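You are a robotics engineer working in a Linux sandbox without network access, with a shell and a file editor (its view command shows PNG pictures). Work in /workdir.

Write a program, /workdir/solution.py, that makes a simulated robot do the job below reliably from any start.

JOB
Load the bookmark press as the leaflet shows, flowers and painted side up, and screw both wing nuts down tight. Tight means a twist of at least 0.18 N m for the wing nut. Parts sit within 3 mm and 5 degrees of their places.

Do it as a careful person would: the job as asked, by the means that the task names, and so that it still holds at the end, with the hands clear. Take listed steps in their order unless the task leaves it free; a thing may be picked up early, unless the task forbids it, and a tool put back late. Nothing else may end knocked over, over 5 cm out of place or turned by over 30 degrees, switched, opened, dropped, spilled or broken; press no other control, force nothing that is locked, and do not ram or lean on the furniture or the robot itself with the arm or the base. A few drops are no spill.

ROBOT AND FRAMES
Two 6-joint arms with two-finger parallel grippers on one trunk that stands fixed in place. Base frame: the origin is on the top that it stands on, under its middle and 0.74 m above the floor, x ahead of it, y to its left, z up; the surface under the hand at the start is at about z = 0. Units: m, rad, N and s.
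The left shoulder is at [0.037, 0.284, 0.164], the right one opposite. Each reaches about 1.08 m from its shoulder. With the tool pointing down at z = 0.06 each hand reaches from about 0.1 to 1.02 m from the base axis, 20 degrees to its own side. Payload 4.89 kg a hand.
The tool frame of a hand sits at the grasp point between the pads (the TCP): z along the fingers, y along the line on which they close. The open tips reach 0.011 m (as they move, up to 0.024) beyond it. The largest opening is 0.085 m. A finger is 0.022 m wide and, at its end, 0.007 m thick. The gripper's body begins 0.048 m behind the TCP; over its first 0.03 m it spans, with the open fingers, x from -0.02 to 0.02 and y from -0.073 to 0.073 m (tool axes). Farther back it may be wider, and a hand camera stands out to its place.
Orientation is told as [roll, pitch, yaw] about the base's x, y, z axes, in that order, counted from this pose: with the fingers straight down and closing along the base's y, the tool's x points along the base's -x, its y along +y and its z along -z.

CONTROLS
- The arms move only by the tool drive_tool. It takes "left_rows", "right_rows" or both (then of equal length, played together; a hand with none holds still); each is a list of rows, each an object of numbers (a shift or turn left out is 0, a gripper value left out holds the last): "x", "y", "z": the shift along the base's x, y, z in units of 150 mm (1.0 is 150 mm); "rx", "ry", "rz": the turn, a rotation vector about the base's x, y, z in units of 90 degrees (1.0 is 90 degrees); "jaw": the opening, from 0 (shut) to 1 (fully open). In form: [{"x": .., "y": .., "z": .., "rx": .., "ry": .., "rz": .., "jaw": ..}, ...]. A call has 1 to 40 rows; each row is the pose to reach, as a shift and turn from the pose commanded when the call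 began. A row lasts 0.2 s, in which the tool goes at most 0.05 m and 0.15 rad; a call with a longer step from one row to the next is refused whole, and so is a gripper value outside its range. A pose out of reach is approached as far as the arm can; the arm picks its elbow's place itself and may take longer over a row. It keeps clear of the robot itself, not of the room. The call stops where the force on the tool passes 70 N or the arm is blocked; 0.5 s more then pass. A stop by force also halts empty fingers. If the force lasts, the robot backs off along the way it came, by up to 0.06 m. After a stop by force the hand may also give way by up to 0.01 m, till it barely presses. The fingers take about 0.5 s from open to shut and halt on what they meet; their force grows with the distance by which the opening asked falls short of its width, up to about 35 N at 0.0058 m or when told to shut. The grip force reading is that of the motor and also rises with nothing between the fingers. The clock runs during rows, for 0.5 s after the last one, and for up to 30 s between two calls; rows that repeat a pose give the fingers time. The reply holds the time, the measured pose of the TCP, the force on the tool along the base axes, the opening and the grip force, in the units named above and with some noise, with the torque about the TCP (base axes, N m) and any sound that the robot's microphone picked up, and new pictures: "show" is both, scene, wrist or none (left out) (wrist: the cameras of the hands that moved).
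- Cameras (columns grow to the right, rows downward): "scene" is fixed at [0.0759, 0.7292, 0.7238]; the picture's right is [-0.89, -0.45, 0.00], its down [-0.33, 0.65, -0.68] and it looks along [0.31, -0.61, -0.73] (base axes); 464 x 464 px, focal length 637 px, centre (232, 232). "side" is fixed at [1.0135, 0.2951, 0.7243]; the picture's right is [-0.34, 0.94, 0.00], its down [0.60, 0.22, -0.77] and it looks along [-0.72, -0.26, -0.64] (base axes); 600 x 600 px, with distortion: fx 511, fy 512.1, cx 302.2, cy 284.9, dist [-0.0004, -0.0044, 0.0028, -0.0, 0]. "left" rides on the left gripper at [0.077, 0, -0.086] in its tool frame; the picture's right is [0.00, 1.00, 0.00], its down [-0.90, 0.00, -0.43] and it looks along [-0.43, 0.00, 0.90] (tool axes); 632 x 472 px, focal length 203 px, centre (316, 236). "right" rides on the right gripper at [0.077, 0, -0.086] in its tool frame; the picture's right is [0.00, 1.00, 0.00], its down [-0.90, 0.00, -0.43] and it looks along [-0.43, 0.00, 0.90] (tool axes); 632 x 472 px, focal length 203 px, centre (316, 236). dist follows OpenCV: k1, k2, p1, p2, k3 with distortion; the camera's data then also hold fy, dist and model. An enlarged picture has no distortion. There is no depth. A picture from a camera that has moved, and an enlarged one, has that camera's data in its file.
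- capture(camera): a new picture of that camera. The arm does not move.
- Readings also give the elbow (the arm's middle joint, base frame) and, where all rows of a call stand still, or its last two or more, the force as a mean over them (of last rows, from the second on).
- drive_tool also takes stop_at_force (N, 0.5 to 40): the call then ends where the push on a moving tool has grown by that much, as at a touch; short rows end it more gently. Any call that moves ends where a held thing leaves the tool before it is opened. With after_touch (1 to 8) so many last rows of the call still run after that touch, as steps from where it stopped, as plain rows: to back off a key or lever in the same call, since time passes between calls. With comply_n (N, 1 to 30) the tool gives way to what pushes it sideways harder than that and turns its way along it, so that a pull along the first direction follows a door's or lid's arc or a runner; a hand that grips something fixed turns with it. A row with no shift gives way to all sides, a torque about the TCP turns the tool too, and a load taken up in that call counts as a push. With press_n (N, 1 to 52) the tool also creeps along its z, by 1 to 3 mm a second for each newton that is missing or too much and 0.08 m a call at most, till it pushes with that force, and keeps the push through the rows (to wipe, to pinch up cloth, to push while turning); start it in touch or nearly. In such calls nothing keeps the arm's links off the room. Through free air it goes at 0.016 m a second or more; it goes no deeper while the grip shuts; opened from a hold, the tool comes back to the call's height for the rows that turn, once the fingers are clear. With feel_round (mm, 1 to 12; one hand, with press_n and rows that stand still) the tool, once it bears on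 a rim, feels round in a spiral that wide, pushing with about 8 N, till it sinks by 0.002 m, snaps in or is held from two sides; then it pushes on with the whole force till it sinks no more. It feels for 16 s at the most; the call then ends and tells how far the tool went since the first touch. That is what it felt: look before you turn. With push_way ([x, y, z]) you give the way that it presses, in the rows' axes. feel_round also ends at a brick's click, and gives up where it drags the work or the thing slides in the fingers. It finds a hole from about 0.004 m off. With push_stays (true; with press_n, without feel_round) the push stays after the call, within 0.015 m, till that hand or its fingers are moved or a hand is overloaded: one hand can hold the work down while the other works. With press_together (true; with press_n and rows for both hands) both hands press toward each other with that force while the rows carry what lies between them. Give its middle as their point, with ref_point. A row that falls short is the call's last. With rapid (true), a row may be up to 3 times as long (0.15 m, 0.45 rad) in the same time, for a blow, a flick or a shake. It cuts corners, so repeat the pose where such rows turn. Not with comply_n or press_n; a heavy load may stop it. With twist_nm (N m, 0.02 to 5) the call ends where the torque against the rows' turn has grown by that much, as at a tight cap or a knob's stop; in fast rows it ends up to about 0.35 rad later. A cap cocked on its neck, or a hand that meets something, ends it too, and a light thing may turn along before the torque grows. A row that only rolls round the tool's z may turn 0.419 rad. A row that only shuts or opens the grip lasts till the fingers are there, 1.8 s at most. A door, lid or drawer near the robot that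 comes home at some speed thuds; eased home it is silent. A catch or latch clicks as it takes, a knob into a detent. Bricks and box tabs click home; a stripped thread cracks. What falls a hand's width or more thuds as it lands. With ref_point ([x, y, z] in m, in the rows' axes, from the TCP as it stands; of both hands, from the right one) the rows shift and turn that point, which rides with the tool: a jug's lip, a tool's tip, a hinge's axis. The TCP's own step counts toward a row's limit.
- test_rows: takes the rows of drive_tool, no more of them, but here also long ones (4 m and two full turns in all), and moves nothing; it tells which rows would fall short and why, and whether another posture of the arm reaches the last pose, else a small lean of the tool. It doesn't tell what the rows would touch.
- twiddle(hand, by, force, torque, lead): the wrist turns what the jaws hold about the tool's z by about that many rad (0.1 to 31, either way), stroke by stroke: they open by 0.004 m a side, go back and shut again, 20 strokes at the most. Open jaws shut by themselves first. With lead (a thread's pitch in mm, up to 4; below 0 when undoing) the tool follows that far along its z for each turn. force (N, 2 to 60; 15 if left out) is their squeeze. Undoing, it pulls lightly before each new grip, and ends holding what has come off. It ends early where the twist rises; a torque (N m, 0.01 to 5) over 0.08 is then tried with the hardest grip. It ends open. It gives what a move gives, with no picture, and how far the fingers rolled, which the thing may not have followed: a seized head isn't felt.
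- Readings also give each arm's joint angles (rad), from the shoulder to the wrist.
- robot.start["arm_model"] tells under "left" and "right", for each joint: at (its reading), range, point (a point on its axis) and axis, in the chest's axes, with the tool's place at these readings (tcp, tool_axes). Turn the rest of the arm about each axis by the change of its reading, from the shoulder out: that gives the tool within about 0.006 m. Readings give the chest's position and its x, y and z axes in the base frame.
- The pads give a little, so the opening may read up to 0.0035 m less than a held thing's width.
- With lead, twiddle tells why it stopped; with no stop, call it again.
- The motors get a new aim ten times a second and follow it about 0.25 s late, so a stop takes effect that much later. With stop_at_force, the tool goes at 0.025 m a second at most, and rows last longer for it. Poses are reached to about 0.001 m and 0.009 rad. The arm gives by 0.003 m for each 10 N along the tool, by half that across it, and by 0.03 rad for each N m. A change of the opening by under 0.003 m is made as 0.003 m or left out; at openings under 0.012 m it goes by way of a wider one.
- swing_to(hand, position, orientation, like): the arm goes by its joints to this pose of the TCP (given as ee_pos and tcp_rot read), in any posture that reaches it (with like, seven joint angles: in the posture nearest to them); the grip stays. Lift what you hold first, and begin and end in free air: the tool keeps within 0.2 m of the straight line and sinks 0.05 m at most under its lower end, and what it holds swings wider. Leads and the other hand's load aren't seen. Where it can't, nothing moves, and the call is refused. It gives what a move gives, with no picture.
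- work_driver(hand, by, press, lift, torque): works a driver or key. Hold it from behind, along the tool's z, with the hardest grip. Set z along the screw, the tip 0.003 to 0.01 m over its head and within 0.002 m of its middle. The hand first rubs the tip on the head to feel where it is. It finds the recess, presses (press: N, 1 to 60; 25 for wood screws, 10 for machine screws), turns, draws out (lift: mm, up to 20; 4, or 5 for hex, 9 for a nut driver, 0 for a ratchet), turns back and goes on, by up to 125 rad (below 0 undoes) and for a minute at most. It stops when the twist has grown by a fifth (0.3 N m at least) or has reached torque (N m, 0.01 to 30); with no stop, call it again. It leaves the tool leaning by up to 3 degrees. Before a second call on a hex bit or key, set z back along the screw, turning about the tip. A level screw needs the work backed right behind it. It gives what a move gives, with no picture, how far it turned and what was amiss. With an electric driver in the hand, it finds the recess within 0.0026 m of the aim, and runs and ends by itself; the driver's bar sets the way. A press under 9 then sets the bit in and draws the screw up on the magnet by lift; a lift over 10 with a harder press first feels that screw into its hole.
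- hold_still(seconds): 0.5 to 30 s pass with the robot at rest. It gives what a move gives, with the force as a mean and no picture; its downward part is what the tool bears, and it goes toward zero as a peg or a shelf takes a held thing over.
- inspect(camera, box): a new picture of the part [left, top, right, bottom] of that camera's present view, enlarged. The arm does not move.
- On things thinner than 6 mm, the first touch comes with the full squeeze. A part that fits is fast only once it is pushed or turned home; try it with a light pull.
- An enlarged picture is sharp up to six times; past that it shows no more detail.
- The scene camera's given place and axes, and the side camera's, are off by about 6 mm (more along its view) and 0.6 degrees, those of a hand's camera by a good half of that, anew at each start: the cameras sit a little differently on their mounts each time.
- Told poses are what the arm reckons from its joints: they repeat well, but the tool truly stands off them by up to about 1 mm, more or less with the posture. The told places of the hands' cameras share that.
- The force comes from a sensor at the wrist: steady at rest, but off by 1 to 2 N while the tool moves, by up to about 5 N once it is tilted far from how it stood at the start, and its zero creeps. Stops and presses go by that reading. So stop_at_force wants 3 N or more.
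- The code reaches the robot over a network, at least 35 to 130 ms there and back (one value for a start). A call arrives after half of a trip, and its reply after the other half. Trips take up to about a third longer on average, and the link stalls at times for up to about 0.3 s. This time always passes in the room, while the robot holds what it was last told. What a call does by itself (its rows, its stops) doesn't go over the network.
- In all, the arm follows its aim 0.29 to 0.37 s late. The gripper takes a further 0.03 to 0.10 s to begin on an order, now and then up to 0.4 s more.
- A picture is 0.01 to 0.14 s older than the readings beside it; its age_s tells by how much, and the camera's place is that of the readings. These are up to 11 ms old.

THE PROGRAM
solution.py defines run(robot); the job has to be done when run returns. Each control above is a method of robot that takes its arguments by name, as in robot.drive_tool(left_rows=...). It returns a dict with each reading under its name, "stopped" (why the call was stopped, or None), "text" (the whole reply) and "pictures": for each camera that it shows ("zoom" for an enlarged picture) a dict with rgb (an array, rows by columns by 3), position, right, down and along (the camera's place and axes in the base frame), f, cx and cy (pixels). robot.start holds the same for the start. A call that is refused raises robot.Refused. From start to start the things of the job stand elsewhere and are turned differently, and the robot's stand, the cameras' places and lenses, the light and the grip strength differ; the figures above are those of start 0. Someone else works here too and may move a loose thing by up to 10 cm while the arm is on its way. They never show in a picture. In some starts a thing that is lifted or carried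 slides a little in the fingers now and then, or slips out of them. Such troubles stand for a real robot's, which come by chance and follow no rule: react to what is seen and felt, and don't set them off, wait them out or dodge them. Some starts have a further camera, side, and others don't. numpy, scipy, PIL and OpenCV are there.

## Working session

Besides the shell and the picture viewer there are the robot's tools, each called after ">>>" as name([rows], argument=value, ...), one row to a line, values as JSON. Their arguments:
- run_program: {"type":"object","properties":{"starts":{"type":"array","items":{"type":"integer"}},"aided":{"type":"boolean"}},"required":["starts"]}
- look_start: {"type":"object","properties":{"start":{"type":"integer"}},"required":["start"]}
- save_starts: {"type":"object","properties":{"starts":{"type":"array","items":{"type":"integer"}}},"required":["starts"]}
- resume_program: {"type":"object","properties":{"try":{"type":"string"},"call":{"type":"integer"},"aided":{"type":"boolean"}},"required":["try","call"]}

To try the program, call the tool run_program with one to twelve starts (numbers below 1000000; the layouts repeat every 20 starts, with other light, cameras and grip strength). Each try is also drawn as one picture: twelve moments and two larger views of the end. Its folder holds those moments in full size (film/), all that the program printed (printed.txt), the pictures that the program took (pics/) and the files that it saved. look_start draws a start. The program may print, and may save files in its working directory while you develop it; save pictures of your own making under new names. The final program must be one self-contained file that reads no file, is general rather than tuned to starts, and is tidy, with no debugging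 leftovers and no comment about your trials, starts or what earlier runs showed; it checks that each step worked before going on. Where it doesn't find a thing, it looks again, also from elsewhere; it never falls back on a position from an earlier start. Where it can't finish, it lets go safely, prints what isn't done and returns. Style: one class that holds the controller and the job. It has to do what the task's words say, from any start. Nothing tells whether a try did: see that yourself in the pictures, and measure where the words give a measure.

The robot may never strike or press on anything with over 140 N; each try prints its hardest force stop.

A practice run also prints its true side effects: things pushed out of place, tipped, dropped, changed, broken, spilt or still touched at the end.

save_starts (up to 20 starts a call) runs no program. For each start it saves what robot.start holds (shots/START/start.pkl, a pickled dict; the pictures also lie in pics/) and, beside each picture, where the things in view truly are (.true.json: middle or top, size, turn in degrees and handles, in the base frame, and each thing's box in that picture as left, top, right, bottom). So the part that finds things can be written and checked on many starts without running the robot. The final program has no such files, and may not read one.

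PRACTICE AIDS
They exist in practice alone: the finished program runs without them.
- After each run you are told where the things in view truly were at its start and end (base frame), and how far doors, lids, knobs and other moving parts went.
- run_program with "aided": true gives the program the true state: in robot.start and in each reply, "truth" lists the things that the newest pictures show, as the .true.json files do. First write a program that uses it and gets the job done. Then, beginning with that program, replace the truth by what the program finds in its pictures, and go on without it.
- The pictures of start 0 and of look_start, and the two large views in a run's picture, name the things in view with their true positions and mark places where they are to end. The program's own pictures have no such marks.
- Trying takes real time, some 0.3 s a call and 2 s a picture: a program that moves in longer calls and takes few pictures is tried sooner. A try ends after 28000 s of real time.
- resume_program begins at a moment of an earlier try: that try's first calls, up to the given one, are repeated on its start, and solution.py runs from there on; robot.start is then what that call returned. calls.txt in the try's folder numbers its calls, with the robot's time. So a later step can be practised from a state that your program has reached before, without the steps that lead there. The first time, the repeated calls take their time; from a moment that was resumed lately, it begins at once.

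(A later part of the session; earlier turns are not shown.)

```bash
cd /workdir; sed -n 520,1080p core.py
```

```text
                angles = self.joints_for(hand, angles, pose)
                if angles is None or self.clearance(hand, angles, opening) < least:
                    break
            else:
                return path[1:]
        return None

    @staticmethod
    def rows(start, path):
        rows, last = [], np.zeros(3)
        for pose in path:
            turn = unrot(pose[:3, :3] @ start[:3, :3].T)
            last = turn if norm(turn - last) < np.pi else turn * (1 - 2 * np.pi / norm(turn))
            move = np.r_[(pose[:3, 3] - start[:3, 3]) / 0.15, last / (np.pi / 2)]
            rows.append(dict(zip(("x", "y", "z", "rx", "ry", "rz"), move.tolist())))
        return rows

    def from_base(self, place):
        """The level vector from the nearer arm's base to a place."""
        return min(((place - arm["point"][0]) * [1, 1, 0] for arm in self.arms.values()), key=norm)

    def plan(self, hand, goal, *further, opening=None):
        """A path over the things on the table to the goal, from which the further poses can be reached, or None."""
        def thinned(poses, count):
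            return poses[::-1][::len(poses) // count + 1][::-1]

        start, outward = self.pose(hand), self.from_base(goal[:3, 3])
        rise, above = (shifted(pose, UP * max(0, TRAVEL_Z - pose[2, 3])) for pose in (start, goal))
        hub = tool_at([0.36, 0.18 * SIDE[hand], 0.25])
        margin = [shifted(pose, -0.005 * outward / norm(outward)) for pose in (above, goal)]
        for goals in ([rise, above, goal], [rise, hub, above, goal]):
            path = self.route(hand, goals + list(further), opening)
            if path:
                end = 1 + next(i for i, pose in enumerate(path) if max(gap(pose, goal)) < 1e-6)
                rows = self.rows(start, thinned(path[:end], 26) + margin + thinned(path[end:], 12))
                if not any("short" in key for key in self.call("test_rows", **{hand + "_rows": rows})):
                    return path[:end]
        return None

    def follow(self, hand, path, **options):
        """Drive along a path; True if the call was stopped."""
        start, path = self.pose(hand), path + path[-1:]
        for i in range(0, len(path), 40):
            if self.call("drive_tool", **{hand + "_rows": self.rows(start, path[i:i + 40])}, **options)["stopped"]:
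                return True
            start = path[i:i + 40][-1]
        distance, angle = gap(self.pose(hand), path[-1])
        if distance > 0.008 or angle > 0.05:
            raise RuntimeError(f"the {hand} hand fell short of its goal")
        return False

    def go(self, hand, path):
        if path is None:
            raise RuntimeError(f"the {hand} hand has no clear way")
        if self.follow(hand, path):
            raise RuntimeError(self.now["stopped"])

    def travel(self, hand, goal):
        self.go(hand, self.plan(hand, goal))

    def travel_near(self, hand, goal):
        """Travel to a pose that need not be met exactly: if it is barred, to one farther in or ahead."""
        shifts = ([x, -y * SIDE[hand], 0] for y in (0, 0.04, 0.08, 0.12) for x in (0, 0.04))
        self.go(hand, next(filter(None, (self.plan(hand, shifted(goal, shift)) for shift in shifts)), None))

    def move(self, hand, goal):
        self.go(hand, self.route(hand, [goal]))

    def rise(self, hand, height):
        self.move(hand, shifted(self.pose(hand), UP * max(0, height - self.pose(hand)[2, 3])))

    def settle(self, hand, goal):
        """Move, then take out what the joints' play leaves over."""
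        for _ in range(4):
            self.move(hand, goal)
            distance, angle = gap(self.pose(hand), goal)
            if distance < 0.0003 and angle < 0.003:
                break

    def lower(self, hand, goal, gently=0.008, force=3):
        """Go straight to the goal, slowly at the end; True if a touch ended it."""
        start = self.pose(hand)
        near = shifted(goal, (start - goal)[:3, 3] * gently / max(gap(start, goal)[0], gently))
        return self.follow(hand, between(start, near, 0.004) + between(near, goal, 0.001), stop_at_force=force)

    def turn(self, hand, angle, pace, sink=0.0, **options):
        """Turn the hand about the vertical; True if the call was stopped."""
        steps = np.linspace(0, 1, int(abs(angle) / pace) + 2)[1:]
        rows = [{"rz": float(angle * t / (np.pi / 2)), "z": float(-sink * t / 0.15)} for t in steps]
        return bool(self.call("drive_tool", **{hand + "_rows": rows}, **options)["stopped"])

    def ease_off(self, hand):
        """Give way to the force on the hand, upward and then sideways, so that it does not spring when it opens."""
        for ways in (UP, 1 - UP):
            give = ways * self.now[hand + "_ft_force"] * ARM_GIVE
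            if norm(give) > 0.0008:
                self.call("drive_tool", **{hand + "_rows": [dict(zip("xyz", (give / 0.15).tolist()))] * 2})

    def grip(self, hand, opening):
        self.call("drive_tool", **{hand + "_rows": [{"jaw": opening / 0.085}] * 2})
        return self.opening(hand)

    def park(self, hand, tucked=False):
        """Raise the hand out of the way; tucked in, the arm also leaves room for the other hand round its base."""
        side = SIDE[hand]
        rest = tool_at([0.13, 0.15 * side, 0.64], -70 * DEG * side) if tucked else tool_at([0.38, 0.33 * side, 0.45])
        if self.pose(hand)[2, 3] < rest[2, 3] - 0.01:
            self.travel_near(hand, rest)

    def choose(self, hand, place=(0, 0)):
        """Give this hand the table, for work at this place."""
        self.park(OTHER[hand], place[0] < 0.3 and place[1] * SIDE[hand] < -0.1)
        self.active = hand
        return hand

    def hands_for(self, place):
        return sorted(SIDE, key=lambda hand: -SIDE[hand] * place[1] - 0.1 * (hand == self.active))

    def take_hold(self, hand, part, widths, rests):
        """Shut the fingers slowly on a part whose width is in this range, and lift it. Returns its pose in the hand."""
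        held = inv(self.pose(hand)) @ part
        openings = np.arange(max(0, widths[0] - 0.003), self.opening(hand) - 0.003, 0.0034)
        self.call("drive_tool", **{hand + "_rows": [{"jaw": float(opening / 0.085)} for opening in openings[::-1]]})
        self.load[hand] = {"widths": widths, "held": held, "rests": rests}
        self.check_grip(hand)
        self.rise(hand, TRAVEL_Z)
        self.check_grip(hand)
        return held

    def holds(self, hand):
        """Whether the fingers squeeze, at an opening that fits their part."""
        least, most = self.load[hand]["widths"] if hand in self.load else (0, 0)
        return least < self.opening(hand) < most and self.now[hand + "_grasp_force"] > 4

    def check_grip(self, hand):
        if not self.holds(hand):
            raise RuntimeError(f"the {hand} hand does not hold its part")

    def release(self, hand):
        """Open the fingers clear of the part, and note where it is left."""
        self.last_place = apply(self.pose(hand), self.load.pop(hand)["held"][:3, 3])
        self.grip(hand, float(np.clip(self.opening(hand) + 0.014, 0.042, 0.085)))

    def put_back(self, hand):
        """Lower the held part onto the first of its resting places that the hand can reach."""
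        for rest, turn in itertools.product(self.load[hand]["rests"], (0, np.pi)):
            tool = rest @ level(0, 0, 0, turn) @ inv(self.load[hand]["held"])
            path = self.plan(hand, shifted(tool, 0.035 * UP), tool)
            if path:
                self.go(hand, path)
                self.lower(hand, tool, 0.02)
                return
        self.lower(hand, shifted(self.pose(hand), UP * (0.02 - self.pose(hand)[2, 3])))

    def let_go(self, hand):
        """Put down what the hand still holds, open and rise."""
        with contextlib.suppress(*MISHAPS):
            if self.holds(hand):
                self.put_back(hand)
        if hand in self.load:
            self.release(hand)
        elif self.opening(hand) < 0.04:
            self.ease_off(hand)
            self.grip(hand, 0.042)
        self.rise(hand, TRAVEL_Z)

    def persist(self, tries, step, *arguments):
        """Do a step; after a mishap, free the hands and do it anew."""
        for left in reversed(range(tries)):
            try:
                return step(*arguments)
            except MISHAPS:
                for hand in SIDE:
                    with contextlib.suppress(*MISHAPS):
                        self.let_go(hand)
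                if not left:
                    raise

    # ------------------------------------------------------------ looking

    def view(self, hand, picture):
        image, centre = picture["rgb"].astype(np.float32), np.array([picture["cx"], picture["cy"]]) - 0.5
        f = picture["f"]
        if picture.get("dist") is not None:
            lens, ideal = (np.array([[f, 0, centre[0]], [0, fy, centre[1]], [0, 0, 1]]) for fy in (picture["fy"], f))
            image = cv2.undistort(image, lens, np.array(picture["dist"], float), None, ideal)
        gripper = solids_at(gripper_shape(self.opening(hand)), self.pose(hand))
        return {"hand": hand, "image": cv2.GaussianBlur(image, (0, 0), 0.6), "f": f, "centre": centre,
                "camera": self.pose(hand) @ self.mount[hand], "solids": gripper + self.stand}

    def look(self, hand):
        return self.view(hand, self.call("capture", camera=hand)["pictures"][hand])

    def magnify(self, view, point, size):
        """An enlarged picture of about this size (m) round a point."""
        whole = np.array(view["image"].shape[1::-1])
        pixels = np.ptp(project(view, point + size / 2 * np.r_[np.eye(3), -np.eye(3)]), axis=0).max()
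        half = whole / 2 * np.clip(pixels / whole[1], 1 / 6, 0.9)
        middle = np.clip(project(view, point), half + 1, whole - half - 1)
        reply = self.call("inspect", camera=view["hand"], box=np.r_[middle - half, middle + half].astype(int).tolist())
        zoom = self.view(view["hand"], reply["pictures"]["zoom"])
        return dict(zoom, image=cv2.GaussianBlur(zoom["image"], (0, 0), 0.8), solids=view["solids"])

    def survey(self, hand, stations):
        self.choose(hand)
        self.grip(hand, 0.085)
        views = []
        for x, y, z, yaw in stations:
            self.travel_near(hand, tool_at([x, y * SIDE[hand], z], yaw * DEG * SIDE[hand]))
            views.append(self.look(hand))
        return views

    def tints(self, view, points):
        """The colours at those of the points that are in sight."""
        seen = points[in_sight(view, points)]
        if not len(seen):
            return np.zeros((0, 2))
        return chroma(sample(view["image"], project(view, seen)[None])[0]) - self.wood.get(view["hand"], 0)

    def coloured(self, view, kind, points):
        tints, tolerance = self.tints(view, points), 0.035 + 0.12 * norm(TINT[kind]) + 0.06 * (kind == "base")
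        return len(tints) > len(points) / 4 and norm(np.median(tints, 0) - TINT[kind]) < tolerance

    def find_slabs(self, views, kind, guesses, radius, freedom):
        """(pose, support) of the sheets of this kind, or the press, near the guessed poses; the clearest first."""
        shape, face, found = self.shapes[kind], self.stack[-1] if kind == "press" else kind, []
        border = grid(np.linspace(-0.088, 0.088, 23), (-0.022, 0.022))
        for view in views:
            matches = (pose for pose in search(view, shape, guesses, radius, 0.002)
                       if self.coloured(view, face, apply(pose, border)))
            for match in itertools.islice(matches, 6):
                result = fit([view], shape, match, freedom, 0.004)
                found.append(fit(views, shape, result[0], freedom, 0.004) if views[1:] and result[1] > 0.35 else result)
        return distinct([(pose, support) for pose, support in found if support > (0.4 if kind == "press" else 0.46)])

    def any_way_round(self, views, kind, middle, radius, freedom, slope=0.0, bank=0.0):
        lean = frame(axes=rot([0, slope, 0]) @ rot([bank, 0, 0]))
        guesses = [level(*middle, yaw * DEG) @ lean for yaw in range(-87, 91, 3)]
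        return self.find_slabs(views, kind, guesses, radius, freedom)

    def may_lie(self, sheet):
        """Whether a sheet or the press would be clear of the table and of the leaflet, which has pictures of them."""
        return room(apply(sheet, grid((-0.088, 0, 0.088), (-0.021, 0.021))), [TABLE, *self.stand]) > 0

    def look_twice(self, place):
        """Yield two views of a place, from either side of it."""
        hand = self.choose(self.hands_for(place)[0])
        self.grip(hand, 0.085)
        y = np.clip(place[1], -0.4, 0.4)
        x = np.clip(place[0], np.interp(abs(y), (0.15, 0.3), (0.29, 0.35)), self.leaflet[0, 3] - 0.06)
        for yaw in sorted((-55 * DEG, 55 * DEG), key=lambda yaw: abs(yaw - lean_and_yaw(self.pose(hand))[1])):
            self.travel_near(hand, tool_at([x, y, 0.17], yaw))
            yield self.look(hand)

    def find_on_rails(self, hand, views, depth_errors):
        """(kind, pose) of the sheets on this hand's side, for a camera that may be off by these lengths."""
        sightings, sheets = [], []
        for view, kind, error in itertools.product(views, sorted(set(ORDER)), depth_errors):
            middle = 0.34, 0.3 * SIDE[hand], RAIL_TOP + THICKNESS[kind] + error
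            sightings += [(kind, *match) for match in self.any_way_round([view], kind, middle, 0.24, STEADY)]
        for kind, pose, support in sorted(sightings, key=lambda sighting: -sighting[2]):
            if support > 0.55 and self.may_lie(pose) and all(gap(pose, old)[0] > 0.05 for _, old in sheets):
                sheets.append((kind, pose))
        return sheets

    def calibrate(self, hand, views, sheets):
        """Find how the camera sits, such that its views agree on where the sheets lie. Returns those seen often."""
        marks = []
        for view, (index, (kind, pose)) in itertools.product(views, enumerate(sheets)):
            guesses = [pose @ level(0, 0, 0, yaw * DEG) for yaw in (0, -1.5, 1.5)]
            for seen, _ in self.find_slabs([view], kind, guesses, 0.02, STEADY)[:1]:
                points, tangents = outline(self.shapes[kind], seen, view["camera"][:3, 3])
                shown = in_sight(view, points)
                offset, strength, way, _ = edge_offsets(view, points[shown], tangents[shown], 0.0004)
                marks.append((view["camera"], index, apply(inv(seen), points[shown]),
                              apply(inv(view["camera"]), points[shown] + way * offset[:, None]),
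                              way @ view["camera"][:3, :3] * strength[:, None]))
        if len(marks) < 6:
            raise RuntimeError(f"the {hand} camera shows too few sheets to be calibrated")

        def unpack(values):
            return frame(values[:3], rot(values[3:6])), [
                level(pose[0, 3] + x, pose[1, 3] + y, RAIL_TOP + THICKNESS[kind], heading(pose) + yaw)
< truncated lines 284-311 >
...ts[..., 0] - 0.5) > 0.13] = 0
        if match.max() < 0.15 * pattern.size:
            raise RuntimeError("the leaflet was not found")
        x, y, _ = points.reshape(-1, 3)[match.argmax()]
        self.leaflet = level(x - cell, y, 0)
        wedge = prism(np.array([[0, 0], [0.2, 0], [0.2, 0.27], [0.155, 0.27]]), -0.22, 0.22)
        self.stand = solids_at(wedge, self.leaflet @ frame(axes=rot([np.pi / 2, 0, 0])))
        for view in views:
            view["solids"] = view["solids"] + self.stand

    def take_stock(self):
        """Look the table over: the leaflet, the sheets, the cameras' mounts and the press."""
        surveys = {hand: self.survey(hand, OVERVIEW + CLOSE_VIEWS) for hand in SIDE}
        overviews = [view for views in surveys.values() for view in views[:len(OVERVIEW)]]
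        self.wood, self.places = {}, {kind: [] for kind in ORDER}
        for hand, views in surveys.items():
            table = grid(np.arange(0.14, 0.46, 0.01), SIDE[hand] * np.arange(-0.1, 0.45, 0.01))
            self.wood[hand] = np.median(np.vstack([self.tints(view, table) for view in views[:len(OVERVIEW)]]), 0)
        if self.leaflet is None:
            self.find_leaflet(overviews)
        for hand, views in surveys.items():
            self.calibrate(hand, views, self.find_on_rails(hand, views[1:4:2], (-0.01, 0, 0.01)))
            sheets = self.calibrate(hand, views, self.find_on_rails(hand, views[:2] + views[4:6], (0,)))
            guesses = [pose @ level(0, y, -pose[2, 3]) for _, pose in sheets for y in (-0.084, 0, 0.084)]
            self.boards[hand] = max((fit(views, self.shapes["rest board"], guess, FLAT) for guess in guesses),
                                    key=lambda result: result[1])[0]
            for kind, pose in sheets:
                self.places[kind].append(pose)
        self.middle = np.mean([board[1, 3] for board in self.boards.values()])
        self.see_press(overviews[::len(OVERVIEW)])
        self.recheck_press(self.active)
        if self.press is None:
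            raise RuntimeError("the press was not found")

    def press_or_middle(self):
        return level(0.32, self.middle, 0) if self.press is None else self.press

    def see_press(self, views):
        """Find the press, about where it was or farther off, if the views show it."""
        place, yaw = self.press_or_middle()[:2, 3], heading(self.press_or_middle())
        found = [match for radius in (0.012, 0.06, 0.2)
                 for match in self.any_way_round(views, "press", (*place, self.stack_top()), radius, FLAT)
                 if self.may_lie(match[0])]
        for pose, _ in distinct(found)[:1]:
            self.press = level(*pose[:2, 3], 0, yaw + wrap(2 * (heading(pose) - yaw)) / 2)

    def see_board(self, views, place):
        """Find the rest board at this place anew, as it may have shifted."""
        shape = self.shapes["rest board"]
        for hand, board in self.boards.items():
            if np.abs(apply(inv(board), place)).max() < 0.17:
                guesses = [board @ level(0, 0, 0, yaw * DEG) for yaw in range(-8, 9, 2)]
                starts = [board, *itertools.islice(search(views[0], shape, guesses, 0.03, 0.002), 3)]
                pose, support = max((fit(views, shape, start, FLAT) for start in starts), key=lambda result: result[1])
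                self.boards[hand] = pose if support > 0.4 else board

    def bolt(self, end):
        return apply(self.press, [end * BOLT_X, 0, BOLT_TOP])

    def see_bolt(self, view, end):
        """The top of a bolt, from an enlarged picture; None if it is not where the press's pose puts it."""
        shape, guess = bolt_shape(min(0.02, BOLT_TOP - self.stack_top() - 0.002)), frame(self.bolt(end))
        zoom = self.magnify(view, guess[:3, 3] - 0.005 * UP, 0.04)
        starts = [guess, *itertools.islice(search(zoom, shape, [guess], 0.003, 0.0003), 2)]
        pose, support = max((fit([zoom], shape, start, (0.003, 0.003) + (1e-5,) * 4, 0.001) for start in starts),
                            key=lambda result: result[1])
        return pose[:3, 3] if support > 0.42 else None

    def sight_bolts(self, hand, station, ends, see_load, heights):
        """Go to station(), which follows the press, and find the tops of these bolts from there.

        Where they do not show, the press is looked for anew, from these heights above the station in turn.
        Returns the tops and what see_load(view) makes of the held part.
        """
        for height in heights:
            path = self.plan(hand, shifted(station(), UP * height))
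            if path is None:
                continue
            self.go(hand, path)
            view = self.look(hand)
            held = see_load(view)
            tops = [None if height else self.see_bolt(view, end) for end in ends]
            if all(top is not None for top in tops):
                return tops, held
            self.see_press([view])
        self.recheck_press(hand)
        raise RuntimeError("the bolts are not in sight")

    def recheck_press(self, hand):
        """Put down what the hand holds and look for the press with nothing in the camera's way."""
        self.let_go(hand)
        self.see_press(list(self.look_twice(self.press_or_middle()[:3, 3])))

    # ------------------------------------------------------------ the sheets

    def levelled(self, views, kind, sheet, support):
        """The sheet's pose, made exactly level if it seems to lie flat on the table, a rest board or the rails."""
        heights = apply(sheet, grid((-0.095, 0.095), (-0.028, 0.028)))[:, 2]
        tops = np.array([0, BOARD_TOP, RAIL_TOP]) + THICKNESS[kind]
        top = tops[np.abs(tops - heights.min()).argmin()]
        if np.abs(heights - top).max() < 0.012:
            flat, flat_support = fit(views, self.shapes[kind], level(*sheet[:2, 3], top, heading(sheet)), FLAT, 0.003)
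            if flat_support > support - 0.1 or np.abs(heights - top).max() < 0.0025:
                return flat
        return sheet

    def top_side(self, views, kind, sheet):
        """The sheet's pose with the flowers' side, if any, as its top; None if no view shows a side of such a sheet."""
        sides = sorted((sheet, turned_over(kind, sheet)), key=tilt)
        for side, other in (sides, sides[::-1]):
            face = apply(side, grid(np.linspace(-0.055, 0.055, 23), (-0.008, 0.008)))
            tints = [self.tints(view, face) for view in views if apply(inv(side), view["camera"][:3, 3])[2] > 0.01]
            spreads = [norm(seen - TINT[kind], axis=1) for seen in tints if len(seen) > 20]
            if kind == "card" and any(np.mean(spread < 0.06) > 0.7 for spread in spreads):
                return sides[0]
            if kind != "card" and spreads:
                return side if any(np.mean(spread > 0.3) > 0.2 for spread in spreads) else other
        return None

    def sharpened(self, views, kind, sheet, support):
        """Better a faint sighting by trying it nearer, farther and banked, which its long edges hardly tell apart."""
        eye, best = np.mean([view["camera"][:3, 3] for view in views], 0), (sheet, support)
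        for _ in range(3 if support < 0.62 else 0):
            starts = [shifted(best[0], nearer * (eye - best[0][:3, 3])) @ frame(axes=rot([bank * DEG, 0, 0]))
                      for nearer in (-0.1, -0.05, 0, 0.05, 0.1) for bank in (-8, 0, 8)]
            better = max((fit(views, self.shapes[kind], start, LOOSE, 0.004) for start in starts), key=lambda f: f[1])
            if better[1] < best[1] + 0.01:
                break
            best = better
        return best if best[1] > support + 0.04 and self.may_lie(best[0]) else (sheet, support)

    def trust(self, pose):
        """What a sighting counts for, given how often a part has seemed to lie there in vain."""
        return 0.8 ** sum(norm(pose[:3, 3] - decoy) < 0.025 for decoy in self.decoys)

    def spot_sheet(self, views, kind, place):
        """(pose, support) of the sheet of this kind that is nearest to a place, however it lies."""
        def possible(pose, support):
            afloat = room(apply(pose, self.shapes[kind]["edges"][:, 0]), [TABLE, *self.things()])
            face = self.top_side(views, kind, pose) if afloat < 0.012 else None
            return face is not None and (support > 0.56 or tilt(face) < 65 * DEG)

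        def distance(pose):
            return norm(pose[:2, 3] - place[:2])

        found = []
        for z, slope, bank in LIES:
            matches = self.any_way_round(views, kind, (*place[:2], z), 0.16, LOOSE, slope * DEG, bank * DEG)
            matches = [self.sharpened(views, kind, *match) for match in matches if self.may_lie(match[0])]
            found = distinct(found + [match for match in matches if possible(*match)])
            if any(support * self.trust(pose) > 0.62 and distance(pose) < 0.05 for pose, support in found):
                break
        found.sort(key=lambda match: distance(match[0]) - 0.3 * match[1] * self.trust(match[0]))
        for pose, support in found:
            sheet = self.top_side(views, kind, self.levelled(views, kind, pose, support))
            if sheet is not None:
                return sheet, support * self.trust(pose)
        return None, 0

    def find_sheet(self, kind):
        """The pose of the sheet in work, looked for where it was last and then all over the table.

        After each search in vain, the next one looks from other places.
        """
        around, sightings = [np.array([0.35, self.middle + y, 0]) for y in (0, 0.3, -0.3)], []
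        aside = rot(UP * 2.4 * self.vain_searches) @ [0.06 * (self.vain_searches > 0), 0, 0]
        for place in aside + (around if self.last_place is None else [self.last_place] + around):
            sightings.append(self.spot_sheet(list(self.look_twice(place)), kind, place))
            if sightings[-1][1] > 0.45:
                break
        sheet, _ = max(sightings, key=lambda sighting: sighting[1])
        if sheet is None:
            self.vain_searches += 1
            raise RuntimeError(f"the {kind} was not found")
        self.last_place, self.vain_searches = sheet[:3, 3], 0
        return sheet

    def things(self):
        """The solids of the press, the rest boards and the sheets that still lie on them."""
        things = [(self.shapes["press"], shifted(self.press, UP * self.stack_top()))]
        things += [(self.shapes["rest board"], pose) for pose in self.boards.values()]
        things += [(self.shapes[kind], pose) for kind, poses in self.places.items() for pose in poses]
        return [solid for thing in things for solid in solids_at(*thing)]

    def clutter(self):
        return [TABLE, *self.stand, *self.things()]

    def pinches(self, kind, sheet):
        """Yield the pinches on a sheet's long edges that the hand has room for, those in its middle first.

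        Each is the tool's pose in the sheet's frame, with the open tips level with its top, and the width to grip.
        """
        solids, bank = self.clutter(), np.arcsin(sheet[2, 1])
        slants = (0, bank) if 0.1 < abs(bank) < 0.55 else (0,)
        for along, slant, turn in itertools.product((0.008, 0.028, 0.055, 0.08), slants, (0, np.pi)):
            width = SHEET_WIDTH * np.cos(slant) + THICKNESS[kind] * abs(np.sin(slant))
            tool = frame([along * np.cos(turn), 0, -THICKNESS[kind] / 2], rot([-slant, 0, 0]) @ rot(UP * turn) @ DOWN)
            edges = apply(inv(tool), grid([0], (-SHEET_WIDTH / 2, SHEET_WIDTH / 2)))
            tool = tool @ frame([0, 0, edges[:, 2].max() - finger_reach(width + SLACK)])
            if all(room(apply(sheet @ tool, gripper_points(width + SLACK) + depth * UP), solids) > -0.0005
                   for depth in (0.002, -0.015, -0.03, -0.045)):
                yield tool, width

    def strokes(self, kind, sheet):
        """(tool's pose, shift) of the free strokes that would move a sheet: to a pinch, or else into the open.

        A sheet that lies flat is drawn along by its face; one that leans is pushed by an end or its upper edge.
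        """
        solids, lean, strokes = self.stand + self.things(), np.sign(sheet[2, 1]) * (abs(sheet[2, 1]) > 0.1), []
        face = apply(sheet, grid(np.linspace(-0.092, 0.092, 13), np.linspace(-0.025, 0.025, 5)))
        edges = (0, 180) if abs(sheet[2, 1]) > 0.72 else (0, 180, -90 * lean)
        for angle in np.array(edges if lean else range(0, 360, 30)) * DEG:
            way, tips, yaw = rot(UP * (heading(sheet) + angle))[:, 0], sheet[:3, 3], heading(sheet) + np.pi / 2
            if lean:
                edge = [-0.095 * np.cos(angle), -0.028 * np.sin(angle) - 0.008 * lean * np.cos(angle) ** 2, 0]
                tips, yaw = apply(sheet, edge) - 0.015 * way - 0.002 * UP, heading(sheet) + angle
            tool, before = tool_at(tips + UP * finger_reach(0.012), yaw), None
            for far in np.arange(0, 0.125, 0.01):
                goal, moved = shifted(sheet, far * way), np.r_[face + UP * 0.002, apply(tool, gripper_points(0.012))]
                if room(moved + far * way, solids) < -0.001 or goal[0, 3] < min(0.21, sheet[0, 3]):
                    break
                along = next((abs(pinch[0, 3]) for pinch, _ in self.pinches(kind, goal)), None)
                if None not in (along, before):
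                    strokes.append((far + 1.5 * max(along, before), tool, (far + 0.004) * way))
                elif far > 0.015:
                    spaces = [min(room(point[None] * [1, 1, 0], solids), 0.03) for point in face[::2] + far * way]
                    strokes.append((1 - np.mean(spaces), tool, (far + 0.004) * way))
                before = along
        return [stroke[1:] for stroke in sorted(strokes, key=lambda stroke: stroke[0])]

    def draw_clear(self, kind, sheet):
        """Move a sheet that the fingers cannot get at, with the first of the strokes that a hand can make."""
        place, strokes = sheet[:3, 3], self.strokes(kind, sheet)[:35]
        for hand, (tool, shift), turn in itertools.product(self.hands_for(place), strokes, (0, np.pi)):
            tool = tool @ level(0, 0, 0, turn)
            self.choose(hand, place)
            path = self.plan(hand, shifted(tool, 0.03 * UP), tool, shifted(tool, shift), opening=0.012)
            if path:
                break
        else:
            self.decoys.append(place)
            raise RuntimeError(f"the {kind} is out of reach")
        self.grip(hand, 0.012)
        self.go(hand, path)
        touched = self.lower(hand, shifted(tool, -0.004 * UP))
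        if abs(sheet[2, 1]) > 0.1:
            self.move(hand, shifted(self.pose(hand), 0.001 * touched * UP))
            self.follow(hand, between(self.pose(hand), shifted(self.pose(hand), shift), 0.003), stop_at_force=4)
        elif touched:
            stroke = [self.pose(hand)] * 4 + between(self.pose(hand), shifted(self.pose(hand), shift), 0.003)
            self.call("drive_tool", **{hand + "_rows": self.rows(stroke[0], stroke)}, press_n=4)
```

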